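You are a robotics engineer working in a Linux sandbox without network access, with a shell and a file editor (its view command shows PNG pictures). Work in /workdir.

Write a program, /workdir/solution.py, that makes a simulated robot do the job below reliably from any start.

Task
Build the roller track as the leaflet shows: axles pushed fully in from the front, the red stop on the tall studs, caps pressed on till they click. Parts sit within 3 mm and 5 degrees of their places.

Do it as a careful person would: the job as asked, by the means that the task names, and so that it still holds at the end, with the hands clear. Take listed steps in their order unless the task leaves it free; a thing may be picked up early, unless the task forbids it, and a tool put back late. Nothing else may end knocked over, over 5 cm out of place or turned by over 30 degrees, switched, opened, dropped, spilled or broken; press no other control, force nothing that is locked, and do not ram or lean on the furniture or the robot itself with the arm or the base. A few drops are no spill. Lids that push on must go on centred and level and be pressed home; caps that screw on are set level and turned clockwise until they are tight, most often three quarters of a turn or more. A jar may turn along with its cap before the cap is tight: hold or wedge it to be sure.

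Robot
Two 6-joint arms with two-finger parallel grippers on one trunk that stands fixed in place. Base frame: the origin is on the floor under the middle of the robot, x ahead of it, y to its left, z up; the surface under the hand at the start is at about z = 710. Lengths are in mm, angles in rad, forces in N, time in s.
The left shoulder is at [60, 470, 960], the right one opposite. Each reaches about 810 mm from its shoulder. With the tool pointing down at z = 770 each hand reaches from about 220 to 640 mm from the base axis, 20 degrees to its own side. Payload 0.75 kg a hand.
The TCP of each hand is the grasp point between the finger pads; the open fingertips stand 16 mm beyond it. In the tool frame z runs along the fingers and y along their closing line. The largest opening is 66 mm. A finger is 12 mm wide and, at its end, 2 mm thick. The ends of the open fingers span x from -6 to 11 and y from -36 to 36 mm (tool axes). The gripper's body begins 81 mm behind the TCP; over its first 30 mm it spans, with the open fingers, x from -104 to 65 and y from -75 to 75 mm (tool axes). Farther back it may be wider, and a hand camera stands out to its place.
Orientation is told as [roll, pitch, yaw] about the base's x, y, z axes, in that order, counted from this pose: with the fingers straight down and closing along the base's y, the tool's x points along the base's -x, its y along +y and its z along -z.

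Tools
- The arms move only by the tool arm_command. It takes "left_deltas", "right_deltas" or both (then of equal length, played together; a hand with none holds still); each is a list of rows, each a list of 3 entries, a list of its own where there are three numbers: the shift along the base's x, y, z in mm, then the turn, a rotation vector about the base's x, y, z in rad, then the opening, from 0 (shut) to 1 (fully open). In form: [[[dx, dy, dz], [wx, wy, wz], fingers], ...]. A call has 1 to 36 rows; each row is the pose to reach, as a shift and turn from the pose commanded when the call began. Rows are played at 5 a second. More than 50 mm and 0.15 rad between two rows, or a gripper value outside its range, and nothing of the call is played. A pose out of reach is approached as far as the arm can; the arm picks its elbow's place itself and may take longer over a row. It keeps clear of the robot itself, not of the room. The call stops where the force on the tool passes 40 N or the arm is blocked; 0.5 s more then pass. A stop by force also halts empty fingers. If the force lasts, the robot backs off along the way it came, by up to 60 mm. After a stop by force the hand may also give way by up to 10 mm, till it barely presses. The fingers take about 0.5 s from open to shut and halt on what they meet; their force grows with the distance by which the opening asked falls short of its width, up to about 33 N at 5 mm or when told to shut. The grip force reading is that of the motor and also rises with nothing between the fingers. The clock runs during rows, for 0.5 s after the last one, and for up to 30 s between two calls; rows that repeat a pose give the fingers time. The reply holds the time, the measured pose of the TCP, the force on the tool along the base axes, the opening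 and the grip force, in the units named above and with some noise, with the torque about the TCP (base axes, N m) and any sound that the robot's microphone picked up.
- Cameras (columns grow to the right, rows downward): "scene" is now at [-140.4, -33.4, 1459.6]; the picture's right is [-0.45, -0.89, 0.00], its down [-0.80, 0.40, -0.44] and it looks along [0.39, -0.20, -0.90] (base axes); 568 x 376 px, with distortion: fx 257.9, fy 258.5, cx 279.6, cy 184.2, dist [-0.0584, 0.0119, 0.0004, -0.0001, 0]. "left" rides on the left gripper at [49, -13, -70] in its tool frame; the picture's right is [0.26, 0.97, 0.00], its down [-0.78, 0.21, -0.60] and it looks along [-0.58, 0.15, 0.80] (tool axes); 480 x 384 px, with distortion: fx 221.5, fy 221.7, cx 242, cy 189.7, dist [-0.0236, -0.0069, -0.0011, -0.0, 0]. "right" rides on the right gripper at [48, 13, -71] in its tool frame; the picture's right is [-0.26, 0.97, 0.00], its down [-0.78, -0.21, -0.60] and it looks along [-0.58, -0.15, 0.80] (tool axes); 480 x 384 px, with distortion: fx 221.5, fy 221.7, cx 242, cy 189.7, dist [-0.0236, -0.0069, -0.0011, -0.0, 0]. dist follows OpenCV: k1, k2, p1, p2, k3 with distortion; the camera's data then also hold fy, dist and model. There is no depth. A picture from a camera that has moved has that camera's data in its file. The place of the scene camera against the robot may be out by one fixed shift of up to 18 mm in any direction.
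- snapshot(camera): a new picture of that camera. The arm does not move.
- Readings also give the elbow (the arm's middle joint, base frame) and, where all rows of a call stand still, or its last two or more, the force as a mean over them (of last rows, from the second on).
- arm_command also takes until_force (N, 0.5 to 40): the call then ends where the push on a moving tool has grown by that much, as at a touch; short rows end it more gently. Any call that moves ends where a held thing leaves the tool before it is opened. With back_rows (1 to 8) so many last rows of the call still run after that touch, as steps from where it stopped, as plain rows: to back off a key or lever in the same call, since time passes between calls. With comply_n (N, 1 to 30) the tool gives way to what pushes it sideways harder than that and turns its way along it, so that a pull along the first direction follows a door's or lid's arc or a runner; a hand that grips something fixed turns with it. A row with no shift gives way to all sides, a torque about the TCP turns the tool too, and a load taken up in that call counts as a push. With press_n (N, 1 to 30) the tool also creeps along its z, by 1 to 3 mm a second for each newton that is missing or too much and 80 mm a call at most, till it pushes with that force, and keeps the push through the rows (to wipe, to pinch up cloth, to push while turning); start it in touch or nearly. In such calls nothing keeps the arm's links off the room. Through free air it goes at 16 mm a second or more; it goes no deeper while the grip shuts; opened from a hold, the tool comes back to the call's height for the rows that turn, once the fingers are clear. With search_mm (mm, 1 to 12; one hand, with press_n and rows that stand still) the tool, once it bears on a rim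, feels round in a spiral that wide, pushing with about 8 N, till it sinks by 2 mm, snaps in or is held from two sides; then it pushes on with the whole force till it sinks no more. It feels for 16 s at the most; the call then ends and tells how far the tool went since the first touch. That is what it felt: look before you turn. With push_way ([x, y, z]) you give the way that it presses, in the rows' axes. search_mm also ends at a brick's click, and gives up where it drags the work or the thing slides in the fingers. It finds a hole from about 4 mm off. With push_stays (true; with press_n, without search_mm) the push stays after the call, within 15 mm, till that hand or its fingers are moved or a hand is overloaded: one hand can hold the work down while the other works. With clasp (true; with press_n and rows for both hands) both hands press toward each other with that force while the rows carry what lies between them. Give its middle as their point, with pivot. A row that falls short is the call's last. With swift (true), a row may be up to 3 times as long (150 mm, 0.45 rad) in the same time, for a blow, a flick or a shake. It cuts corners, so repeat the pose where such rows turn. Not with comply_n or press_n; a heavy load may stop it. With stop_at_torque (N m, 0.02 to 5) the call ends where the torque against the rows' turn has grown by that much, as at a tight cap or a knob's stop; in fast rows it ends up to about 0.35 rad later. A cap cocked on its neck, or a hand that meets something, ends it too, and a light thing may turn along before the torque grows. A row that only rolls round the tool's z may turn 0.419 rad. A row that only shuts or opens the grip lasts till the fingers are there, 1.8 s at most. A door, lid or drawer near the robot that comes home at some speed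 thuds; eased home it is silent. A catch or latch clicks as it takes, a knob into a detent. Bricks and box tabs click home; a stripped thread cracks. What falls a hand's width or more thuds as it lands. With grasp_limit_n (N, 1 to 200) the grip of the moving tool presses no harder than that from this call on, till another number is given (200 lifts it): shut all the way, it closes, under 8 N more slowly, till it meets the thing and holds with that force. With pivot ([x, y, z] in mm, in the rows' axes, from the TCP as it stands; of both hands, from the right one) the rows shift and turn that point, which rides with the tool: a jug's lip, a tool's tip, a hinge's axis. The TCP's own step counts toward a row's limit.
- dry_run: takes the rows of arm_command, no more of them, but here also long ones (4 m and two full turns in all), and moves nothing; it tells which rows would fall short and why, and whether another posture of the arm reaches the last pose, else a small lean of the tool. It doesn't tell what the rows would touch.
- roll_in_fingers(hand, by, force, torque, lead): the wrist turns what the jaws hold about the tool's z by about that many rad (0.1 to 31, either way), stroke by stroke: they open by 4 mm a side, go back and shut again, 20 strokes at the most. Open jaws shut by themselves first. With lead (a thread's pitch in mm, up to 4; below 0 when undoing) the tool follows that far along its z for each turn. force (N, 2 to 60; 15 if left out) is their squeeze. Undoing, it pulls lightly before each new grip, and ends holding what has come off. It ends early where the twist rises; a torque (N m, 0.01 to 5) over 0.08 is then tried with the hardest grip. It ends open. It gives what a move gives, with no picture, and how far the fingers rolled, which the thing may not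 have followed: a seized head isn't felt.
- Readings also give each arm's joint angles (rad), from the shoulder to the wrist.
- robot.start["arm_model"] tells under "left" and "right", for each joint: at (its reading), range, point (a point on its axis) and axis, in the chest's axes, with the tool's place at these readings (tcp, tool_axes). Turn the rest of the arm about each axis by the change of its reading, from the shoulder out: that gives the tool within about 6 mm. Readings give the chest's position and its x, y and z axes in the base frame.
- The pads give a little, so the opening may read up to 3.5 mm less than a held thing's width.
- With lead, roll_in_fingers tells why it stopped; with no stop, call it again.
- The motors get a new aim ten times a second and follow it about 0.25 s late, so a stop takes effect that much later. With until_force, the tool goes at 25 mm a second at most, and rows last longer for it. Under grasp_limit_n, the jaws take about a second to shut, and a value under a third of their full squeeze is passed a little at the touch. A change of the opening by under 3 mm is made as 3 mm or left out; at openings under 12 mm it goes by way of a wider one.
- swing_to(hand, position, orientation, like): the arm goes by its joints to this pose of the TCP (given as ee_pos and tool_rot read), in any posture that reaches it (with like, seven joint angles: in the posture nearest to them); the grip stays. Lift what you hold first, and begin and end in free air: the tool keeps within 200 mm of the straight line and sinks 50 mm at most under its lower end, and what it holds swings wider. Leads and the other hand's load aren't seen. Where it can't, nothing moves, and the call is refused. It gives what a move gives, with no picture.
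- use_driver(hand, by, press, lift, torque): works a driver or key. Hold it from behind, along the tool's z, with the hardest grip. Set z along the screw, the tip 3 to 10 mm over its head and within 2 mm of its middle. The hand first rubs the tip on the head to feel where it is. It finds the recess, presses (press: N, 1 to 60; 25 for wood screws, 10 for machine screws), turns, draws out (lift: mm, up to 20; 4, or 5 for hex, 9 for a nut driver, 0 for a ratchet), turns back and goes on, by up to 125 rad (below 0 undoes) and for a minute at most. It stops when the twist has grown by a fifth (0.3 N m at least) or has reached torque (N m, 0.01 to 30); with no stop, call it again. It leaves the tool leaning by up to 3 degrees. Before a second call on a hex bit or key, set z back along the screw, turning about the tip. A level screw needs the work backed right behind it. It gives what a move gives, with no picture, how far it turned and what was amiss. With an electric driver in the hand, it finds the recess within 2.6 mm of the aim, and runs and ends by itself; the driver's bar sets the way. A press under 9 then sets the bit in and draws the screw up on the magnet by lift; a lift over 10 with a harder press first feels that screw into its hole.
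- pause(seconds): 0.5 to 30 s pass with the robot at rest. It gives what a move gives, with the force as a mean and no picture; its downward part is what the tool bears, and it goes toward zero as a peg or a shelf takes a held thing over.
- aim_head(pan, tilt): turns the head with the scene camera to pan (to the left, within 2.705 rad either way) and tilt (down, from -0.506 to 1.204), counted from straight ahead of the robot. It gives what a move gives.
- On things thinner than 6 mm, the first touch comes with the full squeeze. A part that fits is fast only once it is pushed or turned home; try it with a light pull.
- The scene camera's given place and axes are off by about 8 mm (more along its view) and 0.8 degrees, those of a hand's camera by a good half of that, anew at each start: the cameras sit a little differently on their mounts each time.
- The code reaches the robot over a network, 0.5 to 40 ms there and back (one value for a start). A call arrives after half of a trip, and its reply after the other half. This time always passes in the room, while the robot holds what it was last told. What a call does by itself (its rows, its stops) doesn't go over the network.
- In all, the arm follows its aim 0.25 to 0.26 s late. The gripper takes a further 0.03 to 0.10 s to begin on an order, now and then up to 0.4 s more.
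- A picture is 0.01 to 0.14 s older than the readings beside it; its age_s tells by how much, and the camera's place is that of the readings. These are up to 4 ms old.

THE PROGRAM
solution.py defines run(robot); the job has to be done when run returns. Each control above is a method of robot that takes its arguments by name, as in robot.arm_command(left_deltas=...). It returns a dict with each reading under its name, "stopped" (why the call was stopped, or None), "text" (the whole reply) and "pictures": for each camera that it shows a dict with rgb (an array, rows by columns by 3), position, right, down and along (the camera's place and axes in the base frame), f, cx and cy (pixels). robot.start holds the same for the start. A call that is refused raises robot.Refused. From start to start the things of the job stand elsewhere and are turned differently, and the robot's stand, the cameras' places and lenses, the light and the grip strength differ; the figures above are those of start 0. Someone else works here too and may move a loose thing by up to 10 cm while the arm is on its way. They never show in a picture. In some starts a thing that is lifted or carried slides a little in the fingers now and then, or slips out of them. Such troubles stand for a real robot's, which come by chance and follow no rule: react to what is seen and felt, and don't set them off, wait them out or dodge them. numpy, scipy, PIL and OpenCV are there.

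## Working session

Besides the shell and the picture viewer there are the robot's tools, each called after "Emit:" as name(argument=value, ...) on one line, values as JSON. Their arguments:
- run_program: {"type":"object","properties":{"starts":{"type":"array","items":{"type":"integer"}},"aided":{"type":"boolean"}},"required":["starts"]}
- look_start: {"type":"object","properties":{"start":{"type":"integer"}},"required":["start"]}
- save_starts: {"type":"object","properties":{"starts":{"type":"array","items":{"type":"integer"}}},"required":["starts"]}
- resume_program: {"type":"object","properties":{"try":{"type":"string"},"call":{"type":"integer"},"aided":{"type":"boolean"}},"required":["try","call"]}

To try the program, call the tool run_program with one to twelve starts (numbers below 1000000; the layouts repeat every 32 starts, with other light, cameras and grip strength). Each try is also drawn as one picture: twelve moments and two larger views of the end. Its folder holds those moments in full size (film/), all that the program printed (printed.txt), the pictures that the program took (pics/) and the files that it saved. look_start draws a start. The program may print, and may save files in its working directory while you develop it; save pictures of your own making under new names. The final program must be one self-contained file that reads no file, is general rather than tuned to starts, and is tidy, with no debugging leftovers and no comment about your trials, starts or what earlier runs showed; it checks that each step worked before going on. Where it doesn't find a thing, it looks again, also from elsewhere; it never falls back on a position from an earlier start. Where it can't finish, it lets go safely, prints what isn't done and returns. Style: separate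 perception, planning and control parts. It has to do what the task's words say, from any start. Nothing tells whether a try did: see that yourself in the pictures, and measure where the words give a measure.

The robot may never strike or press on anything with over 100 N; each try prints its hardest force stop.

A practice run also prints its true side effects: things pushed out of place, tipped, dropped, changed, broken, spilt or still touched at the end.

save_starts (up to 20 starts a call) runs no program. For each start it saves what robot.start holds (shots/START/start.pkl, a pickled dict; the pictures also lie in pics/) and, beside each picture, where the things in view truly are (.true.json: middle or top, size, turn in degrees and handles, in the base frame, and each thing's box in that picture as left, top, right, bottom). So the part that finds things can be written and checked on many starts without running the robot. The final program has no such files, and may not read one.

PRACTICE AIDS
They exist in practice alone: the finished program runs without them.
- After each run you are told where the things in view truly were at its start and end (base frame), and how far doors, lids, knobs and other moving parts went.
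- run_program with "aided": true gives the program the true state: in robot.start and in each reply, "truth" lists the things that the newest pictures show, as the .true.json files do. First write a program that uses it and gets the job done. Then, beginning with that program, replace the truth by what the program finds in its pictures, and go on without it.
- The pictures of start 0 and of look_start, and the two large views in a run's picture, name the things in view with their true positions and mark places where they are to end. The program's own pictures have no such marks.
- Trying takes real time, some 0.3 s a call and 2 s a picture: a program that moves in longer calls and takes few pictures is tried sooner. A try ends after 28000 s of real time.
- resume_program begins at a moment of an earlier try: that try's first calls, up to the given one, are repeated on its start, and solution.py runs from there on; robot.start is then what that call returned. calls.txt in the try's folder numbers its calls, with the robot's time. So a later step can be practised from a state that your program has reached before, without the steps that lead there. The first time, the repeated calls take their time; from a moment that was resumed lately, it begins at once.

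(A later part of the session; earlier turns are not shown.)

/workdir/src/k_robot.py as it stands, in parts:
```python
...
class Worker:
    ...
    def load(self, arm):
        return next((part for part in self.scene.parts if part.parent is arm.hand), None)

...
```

```bash
cd /workdir; ls runs/013_start12 runs/013_start12/film; cat runs/013_start12/ck/index.txt | cut -c1-30; awk '/=== step 9 /,0' runs/013_start12/log.txt | cut -c1-230 | head -150
```

```text
runs/013_start12:
calls.pkl
calls.txt
ck
film
film.png
fit
log.txt
pics
printed.txt
solution.py

runs/013_start12/film:
00_0s.png
01_26s.png
02_58s.png
03_83s.png
04_114s.png
05_149s.png
06_205s.png
07_268s.png
08_338s.png
09_421s.png
10_547s.png
11_650s.png
22 39.900000 1 [0.182,-0.264,0
81 84.300000 2 [0.482,0.787,0.
145 133.800000 3 [0.7,0.646,0.
193 185.300000 4 [0.442,0.627,
237 222.400000 5 [0.703,0.665,
303 292.100000 6 [0.768,0.737,
411 378.900000 7 [0.874,0.778,
451 422.400000 8 [0.454,0.311,
489 458.900000 9 [0.456,0.316,
558 511.300000 10 [0.888,0.454
631 570.100000 11 [0.96,0.525,
713 633.200000 12 [0.935,0.49,
 489  458.9 === step 9 axle (np.float64(-105.0),)
 489  458.9 direct 1.8358583473038461 right
 490  465.6   move r 22 miss [-0.2  0.6 -1.3 -0.1  0.2  0.1] q [ 2.2  3.7 -1.3 -3.3  0.8  3.5] F [1.2, 0.4, 2.0] w 66.0
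 491  465.6 look 0.12s kit 502/0.75 r [-0.4 -0.5  0.4 -0.1 -0.3 -0.3]
 492  466.6   move r 2 miss [ 0.9  0.6  0.4 -0.4  0.2  0.2] q [  4.4   1.5  -5.9 -15.    7.   12.2] F [-4.1, 0.5, 1.6] w 66.0
 493  466.6 look 0.08s kit 454/0.70 r [-0.7  0.  -0.1 -0.  -0.1  0.1]
 494  467.8   move r 3 miss [-1.  -0.8  0.6  0.   0.2 -0.1] q [-2.1 -2.8  1.5  0.8  4.9 -0.7] F [-4.1, -0.2, 2.4] w 22.9
 495  467.8 look 0.08s kit 326/0.67 r [ 0.1  0.5  0.3  0.  -0.   0. ]
 496  468.8   move r 2 miss [-0.3 -0.6  0.6  0.  -0.  -0. ] q [-1.6 -2.4  2.   0.7 -0.1 -1.4] F [-3.0, 0.2, 2.9] w 22.9
 497  468.8 look 0.10s kit 299/0.66 r [ 0.2 -0.7 -0.7 -0.1  0.  -0. ]
 499  471.0   move r 3 miss [-1.9 -2.5 -1.1 -0.4  0.2 -0.2] q [ -2.7  -0.3   5.4 -15.1  -2.   12.1] F [4.8, -0.5, -3.5] w 6.8
 500  475.9   move r 20 miss [-0.2 -0.7  0.5  0.2 -0.2  0.1] q [-1.5 -4.2  6.4 -8.1 -7.3  5.1] F [-1.8, -1.2, 2.3] w 6.8
 502  481.5   move l 15 miss [-0.3 -0.7  1.1 -0.1  0.2 -0.4] q [ -1.4   1.   -5.6 -11.3   8.3  10.9] F [0.7, -1.4, 1.5] w 66.0
 504  481.5 look 0.36s kit 913/0.71 l [-0.6  0.7 -0.4  0.2  0.1 -0.5] r [ 0.6  0.7  0.6 -0.2  0.5 -0.4] axle [-1.1 -0.4 -0.3  0.  -0.2  0.3] 184/0.72
 505  482.8   move r 2 miss [-0.6 -0.1 -0.6 -0.1  0.2  0.3] q [ -0.4   1.    0.7   7.   -1.  -12.7] F [-3.1, -2.3, 2.1] w 6.8
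 507  482.8 look 0.29s kit 895/0.72 l [-0.  -0.4 -0.  -0.1 -0.  -0. ] r [-0.3 -0.3 -0.7 -0.2  0.  -0.1] axle [ 0.1 -0.1  0.  -0.3  0.1  0.2] 181/0.71
 507  482.8 keys 75 [-76.   -0.3  -1.7 -76.   -0.5  -1.4]
 508  483.9   move r 1 miss [-1.3 -0.1 -0.3 -0.2  0.1  0. ] q [3.3 0.1 0.7 0.7 4.1 1.4] F [-3.3, -3.6, 0.3] w 6.8
 510  483.9 look 0.31s kit 904/0.72 l [ 1.2  0.3 -0.5  0.1 -0.   0.2] r [-0.  -0.4  0.1  0.  -0.2  0.2] axle [-0.  -0.  -0.5 -0.5 -0.3  0.2] 193/0.74
 510  483.9 keys 72 [-73.4  -0.3   0.8 -73.4  -0.4   0.4]
 511  485.0   move r 1 miss [-0.4 -0.2 -0.   0.  -0.   0.2] q [-0.2 -1.2  2.5 -0.8 -2.6 -2.4] F [-3.6, -4.3, 0.2] w 6.8
 513  485.0 look 0.28s kit 866/0.71 l [ 0.2 -0.1 -0.2 -0.   0.1  0. ] r [-0.2 -0.3 -0.1 -0.1  0.  -0.1] axle [-0.  -0.   0.   0.  -0.1 -0. ] 182/0.74
 513  485.0 keys 70.5 [-71.1  -0.3  -0.  -71.1  -0.5  -0.1]
 514  486.2   move r 2 miss [-1.7  0.4 -1.2 -0.2  0.1 -0.1] q [ 5.4  2.8  1.6 -6.4  0.5 12.8] F [-4.9, -3.3, 1.0] w 6.8
 516  486.2 look 0.27s kit 863/0.66 l [-0.3  0.  -0.3  0.1  0.   0. ] r [ 0.2  0.3  0.4  0.   0.1 -0.1] axle [-0.1  0.   0.   0.  -0.2 -0. ] 176/0.73
 516  486.2 keys 62 [-63.4   0.6  -0.7 -63.4   0.7  -0.8]
 517  488.6   move r 8 miss [-0.6 -0.1 -0.2 -0.   0.1  0. ] q [ 0.3  0.1  0.4  2.4  1.5 -2.2] F [-4.5, -2.0, 3.1] w 6.8
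 519  488.6 look 0.29s kit 995/0.55 l [-0.1 -0.3  0.9 -0.1 -0.1 -0. ] r [-1.  -0.3 -0.5 -0.1 -0.   0. ] axle [ 0.1  0.1  0.8  0.1 -0.   0.1] 133/0.56
 519  488.6 keys 3 [-4.4 -0.1 -1.5 -4.4 -0.3 -1.7]
 520  489.7   move r 1 miss [-1.8 -0.7 -1.6 -0.1 -0.   0.2] q [ 2.1  0.8  7.5 -9.6 -6.7  8.7] F [-4.5, -2.5, 1.2] w 6.8
 522  489.7 look 0.28s kit 1027/0.55 l [-0.5 -0.2  0.  -0.   0.1 -0.1] r [ 0.4 -0.1  0.   0.   0.  -0. ] axle [ 0.1  0.   0.1 -0.1  0.3  0. ] 135/0.50
 522  489.7 keys 0.5 [-1.9 -0.5 -2.  -1.9 -0.7 -1.7]
 524  492.6   move r 4 miss [-0.8 -0.7 -1.6 -0.   0.3 -0. ] q [-1.6  2.8  1.8  4.3 -1.4 -4.2] F [3.9, 2.7, -3.4] w 13.9
 526  492.6 look 0.29s kit 1186/0.61 l [-0.3 -0.1 -0.4  0.   0.  -0. ] r [ 0.9  0.4  0.  -0.  -0.  -0.1]
 526  492.6 placed axle [-1.3  1.1 -2.7 -1.3  0.2 -1.4]
 528  496.9   move r 11 miss [ 0.1  0.5  1.1  0.1 -0.  -0.3] q [ 0.6 -2.9 -2.4  8.1  2.5 -3.5] F [-0.7, -1.3, 2.4] w 0.0
 530  496.9 look 0.28s kit 1020/0.69 l [ 0.1  0.1  0.1 -0.1 -0.1 -0. ] r [ 0.2 -0.7  1.5 -0.1  0.1 -0.3]
 531  498.1   move r 2 miss [-1.9  1.5 -0.6 -0.2  0.   0.1] q [ 8.8  3.5 -2.8  8.   5.3 -2.3] F [-2.4, -3.2, 3.2] w 0.0
 533  498.1 look 0.29s kit 994/0.69 l [ 0.   0.1 -0.2 -0.   0.  -0. ] r [-0.4 -0.6 -0.7 -0.1  0.2 -0.1]
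 534  499.7   move r 4 miss [-1.3  0.1 -1.  -0.3  0.   0.5] q [ 4.5  2.8  2.7 -5.7  1.1  0.9] F [-1.3, -1.3, 1.5] w 0.0
 536  499.7 look 0.28s kit 974/0.63 l [-0.1  0.1 -0.2  0.   0.  -0. ] r [ 0.   0.6  0.1  0.1 -0.   0. ]
 536  499.7 pushed 39.26647431817303 [-40.5   0.9  -1. ] [-59.5  -0.    0.3]
 537  501.2   move r 3 miss [-1.1 -1.3 -0.9 -0.3  0.2 -0. ] q [ 0.4  1.1  2.5  3.7  1.1 -3.3] F [-1.4, -2.5, 3.0] w 0.0
 539  501.2 look 0.26s kit 961/0.63 l [-0.1 -0.  -0.2  0.   0.   0. ] r [-0.   0.2  0.1 -0.  -0.  -0. ]
 539  501.2 pushed 29.26647431817303 [-30.4  -1.1  -0.8] [-58.9  -0.2   0.4]
 540  502.6   move r 3 miss [-0.4  1.  -0.8 -0.2  0.   0.2] q [ 3.   3.5 -2.1 -0.3  1.1 -1.3] F [-3.5, -3.6, 3.3] w 0.0
 542  502.6 look 0.27s kit 936/0.62 l [ 0.   0.  -0.1  0.   0.   0. ] r [-0.5 -0.6 -0.4 -0.2  0.1 -0. ]
 542  502.6 pushed 19.26647431817303 [-20.1   0.3  -1.3] [-38.1  -0.3   1.4]
 543  504.0   move r 3 miss [-10.1   1.5  -6.1  -0.3   1.2   0.2] q [20.   8.  10.  21.3 -4.1 -1.6] F [-15.3, -2.8, 1.4] w 0.0
 545  504.0 look 0.25s kit 911/0.62 l [-0.2 -0.  -0.1  0.   0.  -0. ] r [ 0.3  0.7  0.9  0.1 -0.   0. ]
 545  504.0 pushed 9.266474318173032 [-19.    2.2  -5.3] [-28.5  -0.4   1. ]
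 546  505.6   move r 4 miss [-15.9   2.7  -8.9  -0.2   2.    0.6] q [ 29.3   7.5  19.3  30.3 -12.4  -4.2] F [-28.4, -2.9, 4.7] w 0.0
 548  505.6 look 0.26s kit 879/0.65 l [ 0.2  0.3  0.3 -0.  -0.  -0.1] r [-0.6  0.5  0.  -0.2  0.1 -0.1]
 548  505.6 pushed 0 [-16.4   3.1  -8.9] [-17.3  -1.2   0.3]
 551  507.1 look 0.26s kit 889/0.43 l [-0.7 -0.5 -1.4 -0.   0.2  0.1] r [-1.3 -0.2 -0.4 -0.1 -0.   0.1]
 551  507.1 press 5 True [-12.4, -0.2, -3.7] [-5.3  0.  -5. ] [-17.3  -1.2   0.3]
 554  508.7 look 0.25s kit 865/0.40 l [-0.4 -1.  -0.4 -0.   0.  -0.2] r [-0.5  0.2 -0.4 -0.1 -0.   0.2]
 554  508.7 press 10 True [-16.9, -0.8, -3.7] [-5.4 -0.  -4.3] [-16.5  -0.8   0.4]
 555  510.0   move r 2 miss [-0.9 -1.3  1.6 -0.4  0.  -0.1] q [  1.7  -5.2   2.1  10.4   7.2 -11.4] F [2.5, 3.0, -4.6] w 0.0
 557  510.0 look 0.28s kit 934/0.47 l [ 0.2 -0.6 -0.4  0.1 -0.1 -0.1] r [-0.9 -0.1 -0.2  0.  -0.1  0.2]
 557  510.0 pressed [-11.9   0.4   0.8]
 558  511.3 == checkpoint axle; resume call 558 cpu 101
 558  511.3 === step 10 axle (np.float64(-63.0),)
 558  511.3 direct 1.8674937371699816 right
 560  517.9   move r 16 miss [-2.9 -0.4  0.3  0.1 -0.1  0.2] q [ 0.1 -7.8 13.2  1.2 -6.8 -3.1] F [-4.5, -0.7, 3.0] w 66.0
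 561  517.9 look 0.14s kit 574/0.59 r [-0.2 -0.3  0.6  0.2 -0.2 -0.1]
 562  519.1   move r 2 miss [-0.  -1.6 -0.7 -0.3 -0.3 -0.2] q [ -0.7   0.3   4.5 -16.8  -7.   16.6] F [-5.2, -1.9, 4.3] w 66.0
 563  519.1 look 0.10s kit 498/0.61 r [-0.5 -0.  -0.5  0.  -0.1 -0. ]
 564  520.3   move r 3 miss [ 1.  -0.2 -0.   0.1 -0.4 -0.2] q [-0.7  0.2  1.9 -5.9 -9.   8.9] F [-4.1, -1.2, 1.3] w 22.6
 565  520.3 look 0.08s kit 359/0.48 r [-0.3 -0.1 -0.2  0.1 -0.2  0.1]
 566  521.2   move r 1 miss [-0.7 -0.3 -0.2  0.1  0.3 -0. ] q [ -1.8   0.3  -0.6  10.7   4.3 -10.2] F [-4.5, -1.8, 1.0] w 22.6
 567  521.2 look 0.08s kit 340/0.47 r [ 1.2  0.1  0.5 -0.  -0.2  0.1]
 569  523.3   move r 3 miss [-1.2 -0.4 -0.9 -0.   0.1  0.1] q [-0.7 -0.1  4.2  1.5 -2.3 -4.1] F [4.0, 1.3, -4.3] w 6.8
 570  529.2   move l 26 miss [ 0.6  1.5 -0.5  0.4  0.2  0.4] q [-2.9  4.3 -2.6 -3.6  5.1  4.8] F [5.1, -1.7, 1.0] w 66.0
 571  533.4   move r 17 miss [ 0.5  0.8 -0.5 -0.4  0.3  0.3] q [ -0.1   5.5  -9.7  12.2  10.5 -18.3] F [0.8, 0.7, 2.5] w 6.8
 572  540.9   move l 28 miss [ 0.9 -1.1  0.7 -0.3  0.1 -0.2] q [-2.4  3.9 -7.1 -2.2  7.7  1.2] F [-2.3, 2.1, 1.3] w 66.0
 574  540.9 look 0.36s kit 804/0.57 l [ 0.4 -3.1 -2.3  0.5  0.1 -1.2] r [-1.8  0.4 -0.8 -0.4 -0.4  0.2] axle [-0.7  0.2 -0.1 -0.   0.1 -0.2] 188/0.69
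 575  542.3   move r 2 miss [ 1.6  1.   0.1 -0.1 -0.1  0.1] q [-0.5  3.2 -6.6 -1.6  3.2 -0.8] F [-0.3, 0.0, -3.6] w 6.8
 577  542.3 look 0.27s kit 792/0.58 l [ 0.4 -1.1 -0.6  0.  -0.1  0.1] r [-0.2 -0.3 -0.7 -0.2 -0.2  0.2] axle [ 0.   0.1 -0.  -0.4  0.   0. ] 182/0.69
 577  542.3 keys 75 [-73.4   0.9  -0.1 -73.4   0.7  -0.4]
 578  543.3   move r 1 miss [ 1.  -0.4 -0.8 -0.1  0.2 -0.4] q [-2.8  4.6 -5.8  5.7  5.6 -2.1] F [-2.6, -3.5, 0.2] w 6.8
 580  543.3 look 0.25s kit 816/0.54 l [-0.6 -0.3 -0.7  0.1  0.   0. ] r [ 0.1  0.4  1.   0.2 -0.1 -0.1] axle [-0.  -0.  -0.  -0.1 -0.   0. ] 187/0.67
 580  543.3 keys 72 [-70.8  -0.7   0.2 -70.8  -0.1   0.4]
 581  544.3   move r 1 miss [ 1.1  0.3  0.4 -0.1  0.2  0.1] q [ -2.2   1.5  -6.1   8.4   6.  -12. ] F [-2.6, -3.2, 1.6] w 6.8
 583  544.3 look 0.24s kit 785/0.55 l [ 0.1 -0.6 -0.1  0.  -0.   0.1] r [ 0.2 -0.3 -0.9 -0.1 -0.   0.2] axle [ 0.   0.   0.1 -0.   0.1 -0. ] 186/0.61
 583  544.3 keys 70.5 [-69.2   0.4  -0.8 -69.2   0.   -0.6]
 584  545.4   move r 1 miss [ 0.5  0.2  0.  -0.1  0.   0.2] q [-0.7  0.9 -1.9  1.2  0.6 -6. ] F [4.1, 4.2, -3.0] w 6.8
 586  545.4 look 0.25s kit 799/0.57 l [-0.  -0.3 -0.   0.   0.   0. ] r [ 0.1  0.1 -0.3 -0.1  0.   0.1] axle [-0.  -0.  -0.2 -0.  -0.1  0. ] 187/0.67
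 586  545.4 keys 69.5 [-68.9   0.7  -0.  -68.9   0.4  -0.1]
 587  546.6   move r 2 miss [ 0.4 -0.2  0.9 -0.1 -0.1 -0.1] q [ 0.9 -1.8 -1.  -5.1  4.4  6.5] F [-3.9, -4.3, 1.1] w 6.8
 589  546.6 look 0.23s kit 794/0.57 l [ 0.5 -0.3  0.4  0.  -0.1  0.3] r [-0.4 -0.   0.4  0.   0.1 -0. ] axle [-0.  -0.   0.2 -0.   0.1  0. ] 173/0.66
 589  546.6 keys 62 [-61.8  -0.6   1.2 -61.8  -0.3   1.3]
 590  549.0   move r 8 miss [-15.3  -1.3 -10.5  -1.4   2.   -0. ] q [21.4 14.3 17.3 10.1 14.3 11.2] F [-20.5, -6.5, 1.2] w 7.4
 592  549.0 look 0.25s kit 855/0.43 l [-0.6 -0.4 -0.4 -0.1 -0.   0.1] r [-0.8 -0.7  1.2  0.4  0.1 -0.6] axle [-0.3  0.1 -0.1  0.1  0.6  0. ] 151/0.12
 592  549.0 keys 3 [-18.5  -3.6 -12.5 -18.4  -2.4  -9.1]
 593  550.6   move r 4 miss [-13.   -2.   -7.1  -1.1   1.8  -0.7] q [16.4  6.2 16.6 13.3 16.6 14.8] F [-16.9, -4.7, -3.4] w 7.4
 595  550.6 look 0.24s kit 867/0.43 l [-0.2 -0.4 -0.1 -0.   0.   0.1] r [-0.5 -0.4 -0.3 -0.   0.   0.4] axle [-0.7  0.1  0.4  0.1 -0.   0.1] 146/0.10
 595  550.6 keys 0.5 [-13.5  -3.  -10.1 -13.4  -2.6  -8.1]
 597  552.9   move r 3 miss [-2.3 -0.1 -0.7  0.2 -0.3 -0.3] q [  4.9  -3.7  11.5 -11.7 -10.   21.2] F [4.4, 4.0, -3.6] w 13.9
 599  552.9 look 0.23s kit 1091/0.44 l [-0.4 -0.2 -0.6  0.1  0.2  0.1] r [-0.4 -0.2 -1.9 -0.3 -0.1  0.4]
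 599  552.9 placed axle [-1.  -5.1 -0.7 -1.  -3.  -2.1]
 601  557.2   move r 12 miss [ 0.2 -0.2  1.7  0.1 -0.4 -0. ] q [ 1.4 -4.7  3.8 -7.1  2.5  8.8] F [-2.7, -3.4, 1.3] w 0.0
 603  557.2 look 0.22s kit 962/0.56 l [ 0.   0.   0.4 -0.  -0.1 -0. ] r [-2.2 -1.   0.8 -0.1  0.   0. ]
 604  558.3   move r 2 miss [ 1.1  0.4  0.2 -0.  -0.  -0.1] q [-1.7  1.6 -4.6  3.   2.  -4.2] F [-2.8, -3.5, 2.7] w 0.0
 606  558.3 look 0.22s kit 909/0.56 l [-0.1  0.   0.   0.   0.  -0. ] r [-0.9  0.5 -0.7  0.   0.2  0.2]
 607  559.7   move r 3 miss [ 0.4 -0.5  0.6 -0.1  0.2  0.1] q [ -2.5  -2.5  -0.1   4.7  -0.8 -11. ] F [-2.2, -3.0, 2.9] w 0.0
 609  559.7 look 0.22s kit 899/0.53 l [-0.3  0.  -0.2  0.1 -0.  -0. ] r [-0.3  0.5  0.3  0.1 -0.  -0. ]
 609  559.7 pushed 38.97646247880702 [-38.5   0.1   0.9] [-58.8  -0.1  -2.1]
 610  560.9   move r 2 miss [ 0.5 -0.2  0.5  0.   0.2  0. ] q [-3.  -2.2 -0.7  5.2 -2.3 -9. ] F [-2.4, -3.6, 2.0] w 0.0
 612  560.9 look 0.22s kit 881/0.53 l [-0.5 -0.2  0.1  0.   0.  -0. ] r [-0.7  0.2 -0.  -0.  -0.   0. ]
 612  560.9 pushed 28.976462478807022 [-28.9  -0.1   0.4] [-59.3   0.4  -2. ]
 613  562.1   move r 2 miss [0.5 0.5 0.2 0.  0.1 0.1] q [-1.2 -0.  -2.3  3.  -1.1 -6.2] F [-2.8, -3.0, 2.9] w 0.0
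 615  562.1 look 0.23s kit 861/0.52 l [ 0.1 -0.1  0.8 -0.1 -0.1 -0. ] r [-0.7 -0.1 -0.4 -0.   0.   0.1]
 615  562.1 pushed 18.976462478807022 [-18.8   0.3  -0.3] [-37.4  -1.4   0.7]
 616  563.2   move r 2 miss [ 0.1 -0.6 -0.3 -0.   0.1  0.1] q [-2.1 -0.8  1.7  0.4 -2.8 -3.9] F [-3.1, -2.3, 2.4] w 0.0
 618  563.2 look 0.22s kit 842/0.51 l [-0.1 -0.   0.1  0.   0.  -0. ] r [-0.3 -0.1  0.2  0.  -0.1  0.1]
 618  563.2 pushed 8.976462478807022 [-8.8 -0.8 -0.1] [-16.9   0.1   0.3]
 619  564.4   move r 2 miss [-1.8  1.2  0.3  0.   0.   0.3] q [ 5.2 -2.4  3.1 -0.1 -0.4  1.5] F [-5.4, -3.5, 4.9] w 0.0
 621  564.4 look 0.24s kit 825/0.51 l [-0.1 -0.1 -0.   0.   0.   0. ] r [-0.3  0.3  0.1  0.1  0.1  0. ]
 621  564.4 pushed 0 [-1.8  1.5  0.4] [-2.5  1.4 -3.8]
 624  565.8 look 0.25s kit 840/0.51 l [-0.   0.  -0.1  0.  -0.   0. ] r [-0.4  0.   0.1 -0.1  0.1 -0.1]
 624  565.8 press 5 True [-1.6, -0.7, -0.8] [2.1 1.5 2. ] [-3.5  1.7 -3.5]
 627  567.2 look 0.26s kit 862/0.51 l [-0.1 -0.1 -0.1 -0.   0.   0. ] r [-0.1  0.6 -0.2 -0.   0.1  0. ]
 627  567.2 press 10 True [-1.4, 0.7, -3.0] [ 5.1 -0.6  3.2] [-3.4  1.5 -4.1]
 628  568.8   move r 4 miss [ 0.1 -0.6 -1.3  0.1 -0.1 -0.3] q [-0.7  3.8  0.6 -4.8 -0.7 12.1] F [3.4, 3.2, -4.2] w 0.0
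 630  568.8 look 0.25s kit 815/0.53 l [-0.1  0.1 -0.1  0.  -0.  -0. ] r [-0.2 -0.4  0.4 -0.1 -0.   0.1]
 630  568.8 pressed [ 0.2  2.6 -3. ]
 631  570.1 == checkpoint axle; resume call 631 cpu 110
 631  570.1 === step 11 axle (np.float64(-21.0),)
 631  570.1 direct 2.232628111901383 right
 633  576.9   move r 18 miss [ 1.8 -2.2 -1.2  0.1  0.1  0.1] q [ -7.4   6.8  -6.9   8.9   1.1 -15.6] F [-4.3, -0.8, 1.6] w 66.0
 634  576.9 look 0.10s kit 365/0.59 r [-1.7 -0.3 -0.  -0.1 -0.3  0.1]
 635  577.9   move r 2 miss [ 1.2 -0.5 -0.1 -0.1 -0.2  0.1] q [-1.1  1.5 -1.6 -2.8 -3.6 -0.9] F [-4.4, 0.3, 2.4] w 66.0
 636  577.9 look 0.08s kit 353/0.55 r [-0.2 -0.3 -0.9 -0.2 -0.3  0.1]
 637  579.2   move r 3 miss [ 1.9  1.   1.   0.1 -0.2 -0.4] q [ 2.   0.4 -5.2 -1.8  0.8 10.9] F [-5.0, -0.9, 1.4] w 22.6
 638  579.2 look 0.07s kit 217/0.56 r [-0.4 -0.1 -0.5  0.1  0.   0.1]
 639  580.2   move r 2 miss [ 0.7  0.1  1.8  0.  -0.1 -0.3] q [ 0.7 -3.6 -2.2 -3.   5.1  8.6] F [-2.5, 0.4, 2.0] w 22.6
 640  580.2 look 0.07s kit 197/0.63 r [ 0.5  0.3 -0.  -0.   0.   0.1]
 642  582.3   move r 3 miss [-1.8 -0.3  0.5 -0.1 -0.1  0.1] q [ 0.3 -5.6  9.5 -3.1 -5.8  2. ] F [4.9, 0.4, -4.5] w 6.8
 643  588.4   move l 27 miss [ 0.5  0.8  0.4  0.1  0.1 -0.1] q [-2.9  1.3 -2.6 -0.6  3.1 -5.2] F [4.8, -2.0, 0.7] w 66.0
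 644  593.1   move r 19 miss [-0.4 -0.3 -1.9  0.2 -0.   0.3] q [ -0.7   2.4   5.8  -4.2 -12.3   0.2] F [0.1, -0.2, 2.6] w 6.8
 645  600.2   move l 27 miss [-0.6 -0.6 -1.1  0.2  0.2  0.2] q [ 2.5  2.2 -2.1 -5.4 -2.  10.9] F [-3.4, 3.5, 1.7] w 66.0
 647  600.2 look 0.33s kit 819/0.59 l [-1.8  1.1 -1.8  0.2 -0.2 -0.9] r [-1.   2.8 -0.6 -0.9 -0.6  0.3] axle [ 0.4  0.3  1.6 -0.1  0.5 -0.4] 171/0.62
 648  601.5   move r 2 miss [-1.2  0.4 -3.1 -0.2  0.2  0.3] q [ 2.4  8.7 -1.2  0.1 -3.5 -1.9] F [-1.8, -0.2, -4.5] w 6.8
 650  601.5 look 0.25s kit 798/0.57 l [-0.4 -0.2  0.  -0.  -0.1 -0.2] r [-0.3  0.8 -0.4 -0.2 -0.1  0.1] axle [ 0.1  0.   0.1 -0.2  0.3  0.1] 160/0.55
 650  601.5 keys 75 [-76.4   1.3  -4.1 -76.4   1.   -3.6]
 651  602.5   move r 1 miss [-1.2 -0.4 -1.9 -0.2  0.1  0.1] q [ 2.3  4.1  1.4 -2.6 -0.3  2.7] F [-0.4, 0.0, -4.5] w 6.8
 653  602.5 look 0.25s kit 825/0.53 l [-0.2 -0.3 -0.1  0.  -0.  -0. ] r [-0.5 -0.  -0.2 -0.  -0.2 -0.1] axle [ 0.1 -0.  -0.2 -0.2  0.1  0.1] 156/0.63
 653  602.5 keys 72 [-73.8  -0.8  -2.  -73.8  -0.7  -1.9]
 654  603.5   move r 1 miss [-1.  -1.3 -0.8 -0.1  0.  -0.2] q [ 0.6 -0.5  5.1 -3.7 -1.8  8.2] F [-0.1, -0.2, -3.7] w 6.8
```

View /workdir/start0/pics/000_scene.png

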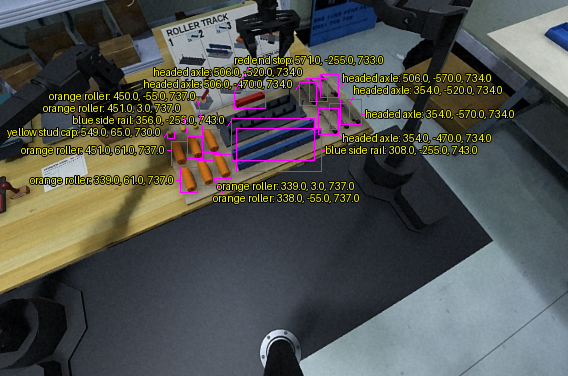

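```bash
cd /workdir; cat tmp/mont.py; cat tmp/crop.py; python tmp/mont.py tmp/m.png 0.8 1 0 runs/013_start12/fit/0516.jpg runs/013_start12/fit/0526.jpg runs/013_start12/fit/0548.jpg; sed -n '489,560p' runs/013_start12/calls.txt | cut -c1-150 | head -5; cat runs/013_start12/printed.txt | tail -30
```

```text
import sys,cv2,numpy as np
# usage: mont.py out scale cols rot files...
out,k,cols,rot=sys.argv[1],float(sys.argv[2]),int(sys.argv[3]),int(sys.argv[4])
ims=[]
for f in sys.argv[5:]:
    im=cv2.imread(f)
    if rot and 'scene' not in f: im=im[::-1,::-1]
    im=cv2.resize(im,None,fx=k,fy=k,interpolation=cv2.INTER_CUBIC)
    cv2.putText(im,f.split('/')[-1][:-4],(3,14),0,0.5,(0,255,255),1)
    ims.append(im)
H=max(i.shape[0] for i in ims);W=max(i.shape[1] for i in ims)
ims=[np.pad(i,((0,H-i.shape[0]),(0,W-i.shape[1]),(0,0))) for i in ims]
while len(ims)%cols: ims.append(np.zeros_like(ims[0]))
cv2.imwrite(out,np.vstack([np.hstack(ims[i:i+cols]) for i in range(0,len(ims),cols)]))
import sys,cv2,numpy as np
# crop.py out zoom cols  file:x0,y0,x1,y1 (coords in the 180-rotated picture for hand cams)
out,k,cols=sys.argv[1],float(sys.argv[2]),int(sys.argv[3]);ims=[]
for a in sys.argv[4:]:
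    f,b=a.split(':');im=cv2.imread(f)
    if 'scene' not in f: im=im[::-1,::-1]
    x0,y0,x1,y1=map(int,b.split(','));im=im[y0:y1,x0:x1]
    im=(255*(im/255.)**0.7).astype('u1')
    ims.append(cv2.resize(im,None,fx=k,fy=k,interpolation=cv2.INTER_CUBIC))
H=max(i.shape[0] for i in ims);W=max(i.shape[1] for i in ims)
ims=[np.pad(i,((0,H-i.shape[0]),(0,W-i.shape[1]),(0,0))) for i in ims]
while len(ims)%cols: ims.append(np.zeros_like(ims[0]))
cv2.imwrite(out,np.vstack([np.hstack(ims[i:i+cols]) for i in range(0,len(ims),cols)]))
489 458.9 s pause
490 465.6 s arm_command
491 465.6 s snapshot
492 466.6 s arm_command
493 466.6 s snapshot
                   ~~~~~~~~~~~~~~~^^^^
  File "/workdir/src/l_job.py", line 129, in axle
    part = self.place(AXLE, Seat(shifted(home, -48 * X), (67,), X))
  File "/workdir/src/l_job.py", line 113, in place
    goal = self.insert(arm, seat)
  File "/workdir/src/l_job.py", line 28, in insert
    self.make_room(arm, [tool(0), tool(seat.stroke)])
                         ~~~~^^^
  File "/workdir/src/l_job.py", line 21, in tool
    return shifted(goal, -before * way) @ inv(part.local)
           ~~~~~~~^^^^^^^^^^^^^^^^^^^^^
  File "/workdir/src/a_math.py", line 54, in shifted
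    return pose(t[:3, 3] + shift, t[:3, :3])
                ~^^^^^^^
TypeError: 'NoneType' object is not subscriptable
```

View /workdir/tmp/m.png

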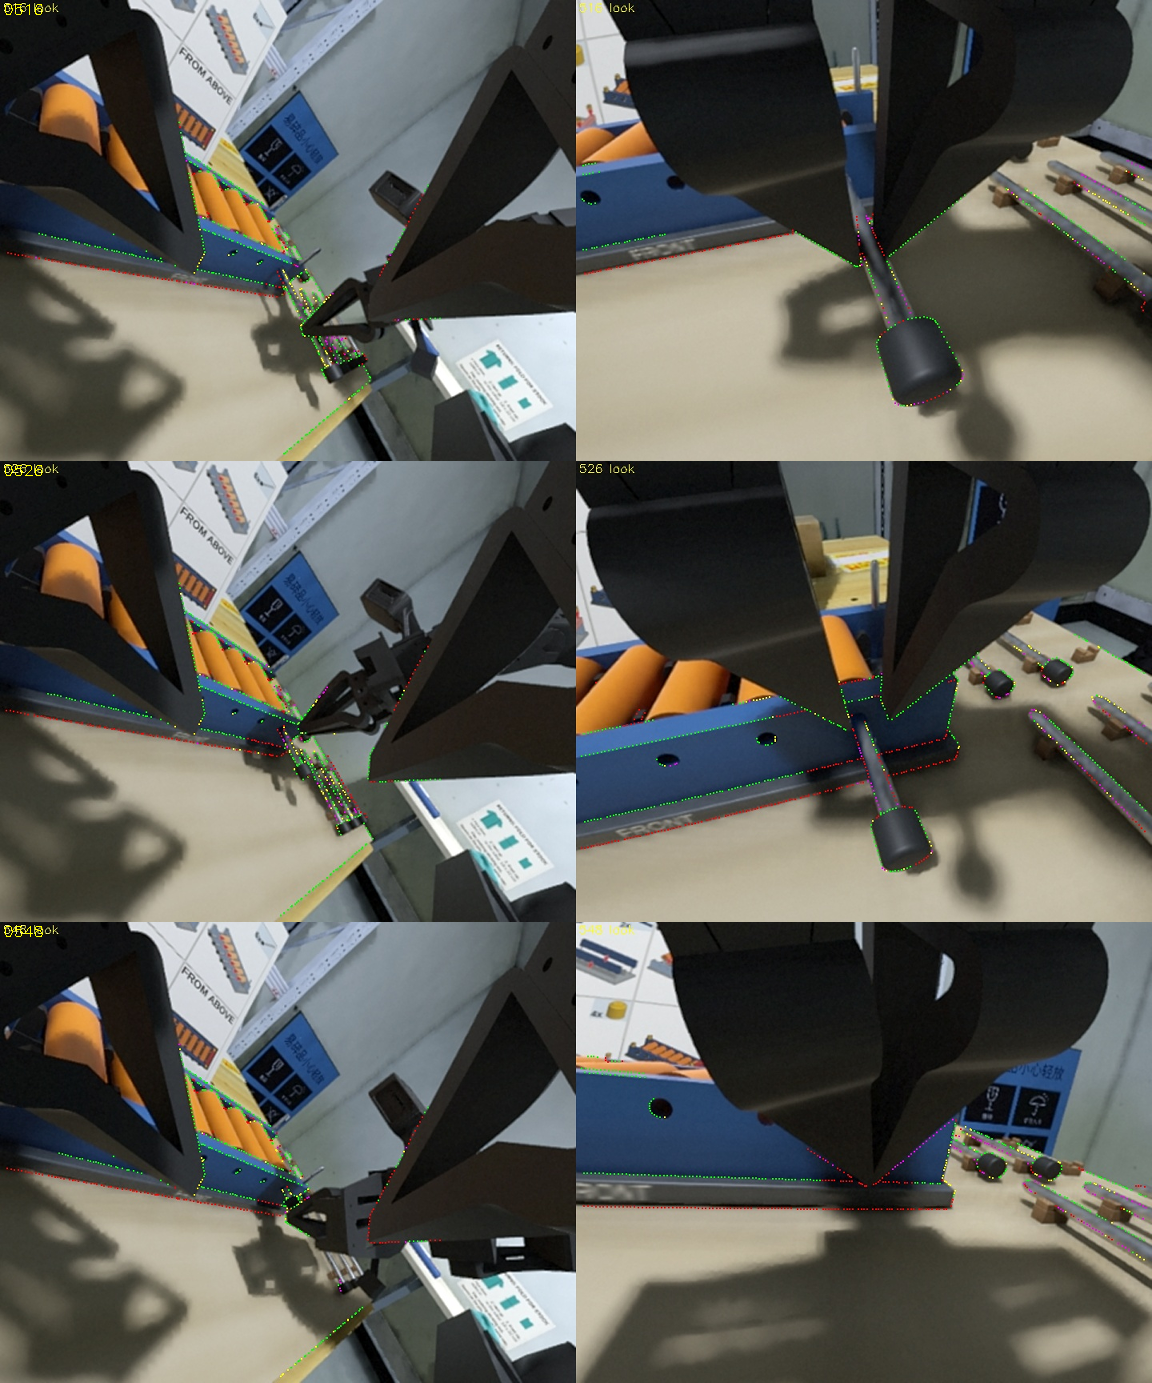

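```bash
cd /workdir; awk '/=== step 11 /,/=== step 12/' runs/013_start12/log.txt | grep -v ' look ' | cut -c1-200 | tail -42; echo; awk '/=== step 9 /,0' runs/013_start10/log.txt | grep -v ' look ' | cut -c1-200 | head -70
```

```text
 644  593.1   move r 19 miss [-0.4 -0.3 -1.9  0.2 -0.   0.3] q [ -0.7   2.4   5.8  -4.2 -12.3   0.2] F [0.1, -0.2, 2.6] w 6.8
 645  600.2   move l 27 miss [-0.6 -0.6 -1.1  0.2  0.2  0.2] q [ 2.5  2.2 -2.1 -5.4 -2.  10.9] F [-3.4, 3.5, 1.7] w 66.0
 648  601.5   move r 2 miss [-1.2  0.4 -3.1 -0.2  0.2  0.3] q [ 2.4  8.7 -1.2  0.1 -3.5 -1.9] F [-1.8, -0.2, -4.5] w 6.8
 650  601.5 keys 75 [-76.4   1.3  -4.1 -76.4   1.   -3.6]
 651  602.5   move r 1 miss [-1.2 -0.4 -1.9 -0.2  0.1  0.1] q [ 2.3  4.1  1.4 -2.6 -0.3  2.7] F [-0.4, 0.0, -4.5] w 6.8
 653  602.5 keys 72 [-73.8  -0.8  -2.  -73.8  -0.7  -1.9]
 654  603.5   move r 1 miss [-1.  -1.3 -0.8 -0.1  0.  -0.2] q [ 0.6 -0.5  5.1 -3.7 -1.8  8.2] F [-0.1, -0.2, -3.7] w 6.8
 656  603.5 keys 70.5 [-72.6  -1.4  -0.2 -72.6  -0.7  -0.4]
 657  604.5   move r 1 miss [-0.6 -0.7 -0.8 -0.1  0.2 -0.2] q [-0.4  1.8 -0.3  4.5  3.3 -0.9] F [-3.2, -3.2, 0.6] w 6.8
 659  604.5 keys 69.5 [-71.1  -1.   -0.5 -71.1  -0.5  -0.5]
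 660  605.5   move r 1 miss [ 0.3  0.3 -0.8 -0.1  0.  -0.2] q [ 0.4  3.8 -3.4 -0.8  1.9  3.3] F [-3.2, -3.6, 0.6] w 6.8
 662  605.5 keys 69 [-69.   -0.3  -1.7 -69.    0.   -1.5]
 663  606.5   move r 1 miss [ 0.6  1.4 -0.4  0.2 -0.  -0.1] q [ 0.1  3.2 -4.1  2.7 -1.9 -0.2] F [3.3, 4.0, -3.3] w 6.8
 665  606.5 keys 69 [-68.2   0.8  -1.1 -68.2   1.2  -1. ]
 666  607.7   move r 2 miss [-2.  -1.7  0.2 -0.1  0.2  0.1] q [ 0.3 -5.2  8.5  3.1 -0.8 -3.6] F [-3.6, -3.1, 1.4] w 6.8
 668  607.7 keys 62 [-64.1  -1.3   0.8 -64.1  -1.4   1. ]
 669  610.1   move r 8 miss [-3.4 -1.  -1.1 -0.3  0.3  0.3] q [ 3.5 -2.5  8.8  0.8  0.4 -3.4] F [-4.9, -2.7, -0.3] w 6.8
 671  610.1 keys 3 [-6.8  0.  -2.3 -6.8 -0.7 -1. ]
 672  611.4   move r 2 miss [-2.1 -0.7 -0.7 -0.6  0.2  0.8] q [  3.2  -0.6   3.6  -2.8   4.4 -10.9] F [-4.7, -0.4, -0.3] w 6.8
 674  611.4 keys 0.5 [-2.6  0.4 -2.6 -2.6 -0.6 -1.6]
 676  614.2   move r 4 miss [ 0.3  0.2  1.9  0.1 -0.2  0.2] q [-0.4 -4.9  1.1  0.4 -0.3 -4.4] F [4.1, 5.0, -3.7] w 13.9
 678  614.2 placed axle [-2.6 -0.7 -5.8 -2.6 -2.5 -3.4]
 680  617.6   move r 8 miss [ 0.3  1.1  3.6  0.2 -0.4 -0.1] q [ 3.5 -8.1 -0.8  4.1  7.4 -1.3] F [-1.1, -0.4, 1.6] w 0.0
 683  618.8   move r 2 miss [-0.9 -1.8  0.   0.   0.1  0.1] q [-2.  -4.4  7.9 -4.4 -4.4  2.7] F [-2.3, -4.2, 2.9] w 0.0
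 686  620.2   move r 3 miss [-0.6 -1.4 -0.1 -0.   0.1 -0.2] q [-0.5 -1.8  3.7  1.6  0.4  1.6] F [-2.9, -2.8, 1.8] w 0.0
 688  620.2 pushed 40.560390067826674 [-41.9  -1.2  -0.4] [-57.9  -0.7   0.5]
 689  621.6   move r 3 miss [-1.7 -0.4 -0.5 -0.1  0.1 -0.2] q [ 3.8 -0.1  2.   6.4  3.3 -0.9] F [-3.0, -3.6, 2.7] w 0.0
 691  621.6 pushed 30.560390067826674 [-32.   -0.7  -0.3] [-59.1  -0.8   1.8]
 692  623.1   move r 3 miss [-1.7 -1.6  0.  -0.3  0.1 -0.2] q [ 3.  -2.5  4.6  6.8  6.1 -3.6] F [-3.9, -2.5, 2.3] w 0.0
 694  623.1 pushed 20.560390067826674 [-22.7  -1.1   0.7] [-39.3   0.2   0.4]
 695  624.5   move r 3 miss [-6.4  1.  -2.1 -0.3  0.4  0.6] q [12.4 -1.1 10.1  3.3 -1.8  0.4] F [-10.9, -4.1, 2.0] w 0.0
 697  624.5 pushed 10.560390067826674 [-16.9   0.9  -2.7] [-27.2  -0.4   1.3]
 698  626.1   move r 4 miss [-13.6   3.8  -6.1  -0.4   1.1   1.2] q [26.6  3.  17.1  8.8 -7.4  1.3] F [-16.4, -3.6, 2.2] w 0.0
 700  626.1 pushed 0.560390067826674 [-14.4   4.   -6.1] [-15.4  -0.7   0.4]
 701  627.7   move r 4 miss [-14.6   4.8  -5.9  -0.5   1.    1.6] q [30.9  2.4 18.2  4.6 -5.9  2.6] F [-20.5, -2.0, -3.7] w 0.0
 703  627.7 pushed 0 [-14.4   4.9  -5.7] [-15.2  -0.5   0.4]
 706  629.3 press 5 True [-23.7, -1.5, -2.0] [-14.3   5.2  -5.5] [-15.1  -0.9   0.4]
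 709  630.7 press 10 True [-26.3, -3.5, -2.4] [-14.1   5.4  -5.4] [-15.2  -1.    0.3]
 710  631.9   move r 2 miss [ 0.9  1.3  0.9 -0.2 -0.1  0.2] q [  1.    0.7  -6.2   7.3   3.7 -13.1] F [2.5, 4.3, -4.4] w 0.0
 712  631.9 pressed [-15.7  -1.1  -0.6]
 713  633.2 == checkpoint axle; resume call 713 cpu 120
 713  633.2 === step 12 axle (np.float64(21.0),)

 458  429.7 === step 9 axle (np.float64(-105.0),)
 458  429.7 direct 1.8599698769950406 right
 459  436.2   move r 22 miss [ 2.  -0.2  1.6  0.1 -0.3 -0.2] q [-1.6 -1.3 -3.9 -0.1 -0.4  1.1] F [0.8, 1.4, 1.8] w 65.9
 461  437.3   move r 2 miss [-1.2  1.1  0.5 -0.3 -0.1  0.4] q [  5.   -3.5   5.1 -11.3  -2.4   8.1] F [-4.9, -1.5, 2.7] w 65.9
 463  438.6   move r 3 miss [-0.3  0.4  0.7  0.1 -0.2 -0.2] q [ 1.6 -2.8  3.5 -4.6 -3.6  9.3] F [-4.8, -1.2, 2.1] w 22.2
 465  439.6   move r 2 miss [-0.4 -0.1 -0.2  0.2  0.1  0.2] q [ -1.8  -0.3   1.6  10.3  -2.1 -14.2] F [-4.5, -1.2, 2.6] w 22.2
 468  441.8   move r 3 miss [-0.3  0.2  0.8 -0.2 -0.1  0.1] q [ 1.9 -2.8  1.8 -6.5  0.6  4.5] F [5.2, 1.2, -4.0] w 6.8
 469  446.4   move r 18 miss [-0.5 -2.2 -0.7 -0.2  0.1 -0.2] q [-1.7 -0.9  5.3 -1.9  0.1  3. ] F [-3.1, -3.0, 1.6] w 6.8
 471  455.9   move l 33 miss [ 1.9 -0.4  0.6 -0.3 -0.4  0.2] q [-0.6 -0.  -0.4  4.8 -7.7 -6.9] F [-4.4, 3.6, 2.3] w 65.7
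 474  457.2   move r 2 miss [-0.7  0.  -1.   0.1  0.2 -0.2] q [ 0.1  1.9  0.5  4.6 -1.7  1.1] F [-3.5, -4.4, 1.4] w 6.8
 476  457.2 keys 75 [-75.4  -1.2  -1.2 -75.4  -0.9  -0.8]
 477  458.4   move r 1 miss [ 0.5 -0.9 -0.2 -0.1 -0.1  0.1] q [-1.1  0.1  1.3 -4.6 -0.3  0.4] F [-3.5, -3.4, 1.2] w 6.8
 479  458.4 keys 72 [-71.8  -0.1  -0.1 -71.8  -0.1  -0.1]
 480  459.5   move r 1 miss [-0.3  0.7 -0.2 -0.1  0.1  0.1] q [ 1.7  1.9 -3.1  1.9  2.8 -2.3] F [-3.0, -3.7, 0.5] w 6.8
 482  459.5 keys 70.5 [-70.7   0.8  -0.4 -70.7   0.7  -0.2]
 483  460.7   move r 2 miss [-2.8  1.2 -1.6  0.1  0.2  0.2] q [ 5.4  2.   3.4  3.5 -5.3  0.2] F [-6.4, -3.7, 1.7] w 6.8
 485  460.7 keys 62 [-65.    1.6  -1.7 -65.    1.3  -1.5]
 486  461.9   move r 2 miss [ 0.7  0.7 -1.4  0.1  0.3  0.1] q [ -2.6   5.6  -5.2   8.5  -1.2 -10.5] F [2.6, 3.4, -4.6] w 6.8
 488  461.9 keys 75 [-74.5   0.5  -1.6 -74.5   0.5  -1.5]
 489  463.0   move r 1 miss [ 0.8 -1.1  0.1 -0.1  0.1  0.1] q [-3.9 -0.6 -0.3  4.5  2.1 -9.1] F [-1.6, -0.6, -3.2] w 6.8
 491  463.0 keys 72 [-71.   -0.4   0.3 -71.   -0.5   0.4]
 492  464.0   move r 1 miss [ 0.3  0.3 -0.4 -0.   0.   0.1] q [-0.4  1.9 -1.7  0.  -0.6 -1.5] F [-3.3, -4.2, 1.2] w 6.8
 494  464.0 keys 70.5 [-70.3   0.3  -0.5 -70.3   0.3  -0.5]
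 495  465.3   move r 2 miss [-2.5  0.2 -0.7  0.   0.1  0.1] q [ 4.6 -1.1  5.3  0.4 -2.9  3.1] F [-6.1, -5.4, 1.6] w 6.8
 497  465.3 keys 62 [-64.7   0.5  -1.3 -64.7   0.3  -1. ]
 498  466.6   move r 2 miss [-0.4  0.3  0.9  0.2  0.1 -0.2] q [-0.  -3.   0.8  5.2 -0.  -1.2] F [3.8, 4.4, -4.5] w 6.8
 500  466.6 keys 75 [-75.3  -0.2   0.8 -75.3   0.    0.8]
 501  467.7   move r 1 miss [ 0.  -0.3 -0.1  0.1 -0.1  0. ] q [-0.1 -1.3  3.7 -4.7 -5.1  4.8] F [-3.3, -3.5, 0.9] w 6.8
 503  467.7 keys 72 [-71.8  -0.   -0.1 -71.8   0.   -0.2]
 504  468.8   move r 1 miss [-0.2 -0.5 -1.   0.1 -0.1 -0.1] q [-0.4  0.7  4.2 -3.5 -6.7  5.7] F [-3.5, -3.9, 1.0] w 6.8
 506  468.8 keys 70.5 [-70.7  -0.6  -0.8 -70.7  -0.5  -0.8]
 507  469.8   move r 1 miss [-1.   1.4  0.2  0.1 -0.1  0.3] q [ 4.1 -0.7  0.7 -2.4 -2.4  0.8] F [-3.1, -4.1, 1.5] w 6.8
 509  469.8 keys 69.5 [-70.3   1.5   0.1 -70.3   1.1   0. ]
 510  470.9   move r 1 miss [ 0.3  0.5 -0.7  0.   0.   0. ] q [-0.4  2.8 -2.4  1.1 -0.9 -1.5] F [-3.1, -4.2, 0.1] w 6.8
 512  470.9 keys 69 [-68.8   0.6  -0.5 -68.8   0.6  -0.5]
 513  472.1   move r 2 miss [-3.   1.2 -1.1 -0.1  0.2  0.2] q [7.1 1.8 1.6 2.  0.4 2.3] F [-8.2, -6.5, 3.1] w 6.8
 515  472.1 keys 62 [-64.9   1.3  -1.2 -64.9   1.1  -1.2]
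 516  473.4   move r 2 miss [0.9 1.3 1.  0.1 0.1 0. ] q [-1.2  0.5 -6.5  6.5  4.  -7.9] F [2.8, 4.7, -3.6] w 6.8
 518  473.4 keys 75 [-74.2   0.8  -0.1 -74.2   1.    0.2]
 519  474.4   move r 1 miss [-0.9 -0.1 -0.3 -0.   0.1 -0.2] q [ 1.3 -0.1  1.   2.2  0.9  2.4] F [-0.8, -0.9, 1.9] w 6.8
 521  474.4 keys 72 [-73.1  -0.4  -0.3 -73.1  -0.2  -0.2]
 522  475.6   move r 1 miss [ 0.5 -0.2 -0.1 -0.2 -0.2  0.3] q [ 0.7  0.9  0.1 -7.1  0.3  0.7] F [-2.7, -4.5, 0.0] w 6.8
 524  475.6 keys 70.5 [-69.9   0.2   0.3 -69.9  -0.2   0.1]
 525  476.9   move r 2 miss [-2.5  1.4 -0.5 -0.   0.1 -0.1] q [ 6.5  1.4 -0.4  2.4  2.6  5.5] F [-6.9, -5.1, 2.7] w 6.8
 527  476.9 keys 62 [-64.8   1.2  -0.5 -64.8   1.2  -0.4]
 527  476.9 Traceback (most recent call last):
  File "/workdir/dev/harness.py", line 70, in main
    try: f(Spy(robot))
         ~^^^^^^^^^^^^
  File "solution.py", line 4, in <lambda>
    def run(robot): main(robot,lambda r:steps(r,Job))
                                        ~~~~~^^^^^^^
  File "/workdir/dev/harness.py", line 94, in steps
    say('=== step',k,name,a);getattr(w,name)(*a)
                             ~~~~~~~~~~~~~~~^^^^
  File "/workdir/src/l_job.py", line 129, in axle
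    part = self.place(AXLE, Seat(shifted(home, -48 * X), (67,), X))
  File "/workdir/src/l_job.py", line 113, in place
    goal = self.insert(arm, seat)
  File "/workdir/src/l_job.py", line 42, in insert
    raise Trouble(f"the {part.kind.name} would not go in")
g_scene.Trouble: the axle would not go in

 527  476.9 end cpu 98
```

```bash
cd /workdir; ls start0 start0/pics; python - <<'E'
import json
d=json.load(open('start0/pics/000_scene.true.json')) if __import__('os').path.exists('start0/pics/000_scene.true.json') else None
import glob
f=sorted(glob.glob('shots/0/pics/*.true.json'));print(f)
d=json.load(open([x for x in f if 'scene' in x][0]))
for t in (d if isinstance(d,list) else d.get('things',d)): print(t)
E
```

```text
start0:
pics

start0/pics:
000_left.json
000_left.png
000_right.json
000_right.png
000_scene.json
000_scene.png
['shots/0/pics/000_left.true.json', 'shots/0/pics/000_right.true.json', 'shots/0/pics/000_scene.true.json']
{'name': 'blue side rail', 'centre': [308.0, -255.0, 743.0], 'size': [310.0, 14.0, 42.0], 'yaw': -90.0, 'tilt': 0, 'foot_top_z': [722.0, 764.0], 'box': [236, 128, 321, 171]}
{'name': 'blue side rail', 'centre': [356.0, -255.0, 743.0], 'size': [310.0, 14.0, 42.0], 'yaw': -90.0, 'tilt': 0, 'foot_top_z': [722.0, 764.0], 'box': [231, 118, 314, 160]}
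{'name': 'orange roller', 'centre': [339.0, 61.0, 737.0], 'size': [30.0, 30.0, 80.0], 'yaw': -90.0, 'tilt': 90, 'foot_top_z': [721.0, 753.0], 'box': [180, 167, 197, 192]}
{'name': 'headed axle', 'centre': [354.0, -470.0, 734.0], 'size': [16.0, 16.0, 127.0], 'yaw': -90.0, 'tilt': 90, 'foot_top_z': [725.0, 743.0], 'box': [318, 108, 338, 134]}
{'name': 'orange roller', 'centre': [339.0, 3.0, 737.0], 'size': [30.0, 30.0, 80.0], 'yaw': -90.0, 'tilt': 90, 'foot_top_z': [721.0, 753.0], 'box': [197, 160, 213, 185]}
{'name': 'headed axle', 'centre': [354.0, -520.0, 734.0], 'size': [16.0, 16.0, 127.0], 'yaw': -90.0, 'tilt': 90, 'foot_top_z': [725.0, 743.0], 'box': [329, 103, 349, 129]}
{'name': 'orange roller', 'centre': [338.0, -55.0, 737.0], 'size': [30.0, 30.0, 80.0], 'yaw': -90.0, 'tilt': 90, 'foot_top_z': [721.0, 753.0], 'box': [213, 154, 231, 178]}
{'name': 'headed axle', 'centre': [354.0, -570.0, 734.0], 'size': [16.0, 16.0, 127.0], 'yaw': -90.0, 'tilt': 90, 'foot_top_z': [725.0, 743.0], 'box': [340, 99, 361, 124]}
{'name': 'orange roller', 'centre': [451.0, 61.0, 737.0], 'size': [30.0, 30.0, 80.0], 'yaw': -90.0, 'tilt': 90, 'foot_top_z': [721.0, 753.0], 'box': [171, 141, 187, 165]}
{'name': 'headed axle', 'centre': [506.0, -470.0, 734.0], 'size': [16.0, 16.0, 127.0], 'yaw': -90.0, 'tilt': 90, 'foot_top_z': [725.0, 743.0], 'box': [299, 82, 316, 105]}
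{'name': 'orange roller', 'centre': [451.0, 3.0, 737.0], 'size': [30.0, 30.0, 80.0], 'yaw': -90.0, 'tilt': 90, 'foot_top_z': [721.0, 753.0], 'box': [187, 136, 202, 158]}
{'name': 'headed axle', 'centre': [506.0, -520.0, 734.0], 'size': [16.0, 16.0, 127.0], 'yaw': -90.0, 'tilt': 90, 'foot_top_z': [725.0, 743.0], 'box': [309, 78, 327, 101]}
{'name': 'orange roller', 'centre': [450.0, -55.0, 737.0], 'size': [30.0, 30.0, 80.0], 'yaw': -90.0, 'tilt': 90, 'foot_top_z': [721.0, 753.0], 'box': [202, 129, 219, 152]}
{'name': 'headed axle', 'centre': [506.0, -570.0, 734.0], 'size': [16.0, 16.0, 127.0], 'yaw': -90.0, 'tilt': 90, 'foot_top_z': [725.0, 743.0], 'box': [320, 74, 338, 97]}
{'name': 'red end stop', 'centre': [571.0, -255.0, 733.0], 'size': [118.0, 20.0, 22.0], 'yaw': -90.0, 'tilt': 0, 'foot_top_z': [722.0, 744.0], 'box': [234, 91, 265, 108]}
{'name': 'yellow stud cap', 'centre': [549.0, 65.0, 730.0], 'size': [18.0, 18.0, 17.0], 'yaw': -90.0, 'tilt': 0, 'foot_top_z': [722.0, 739.0], 'box': [167, 131, 174, 138]}
```

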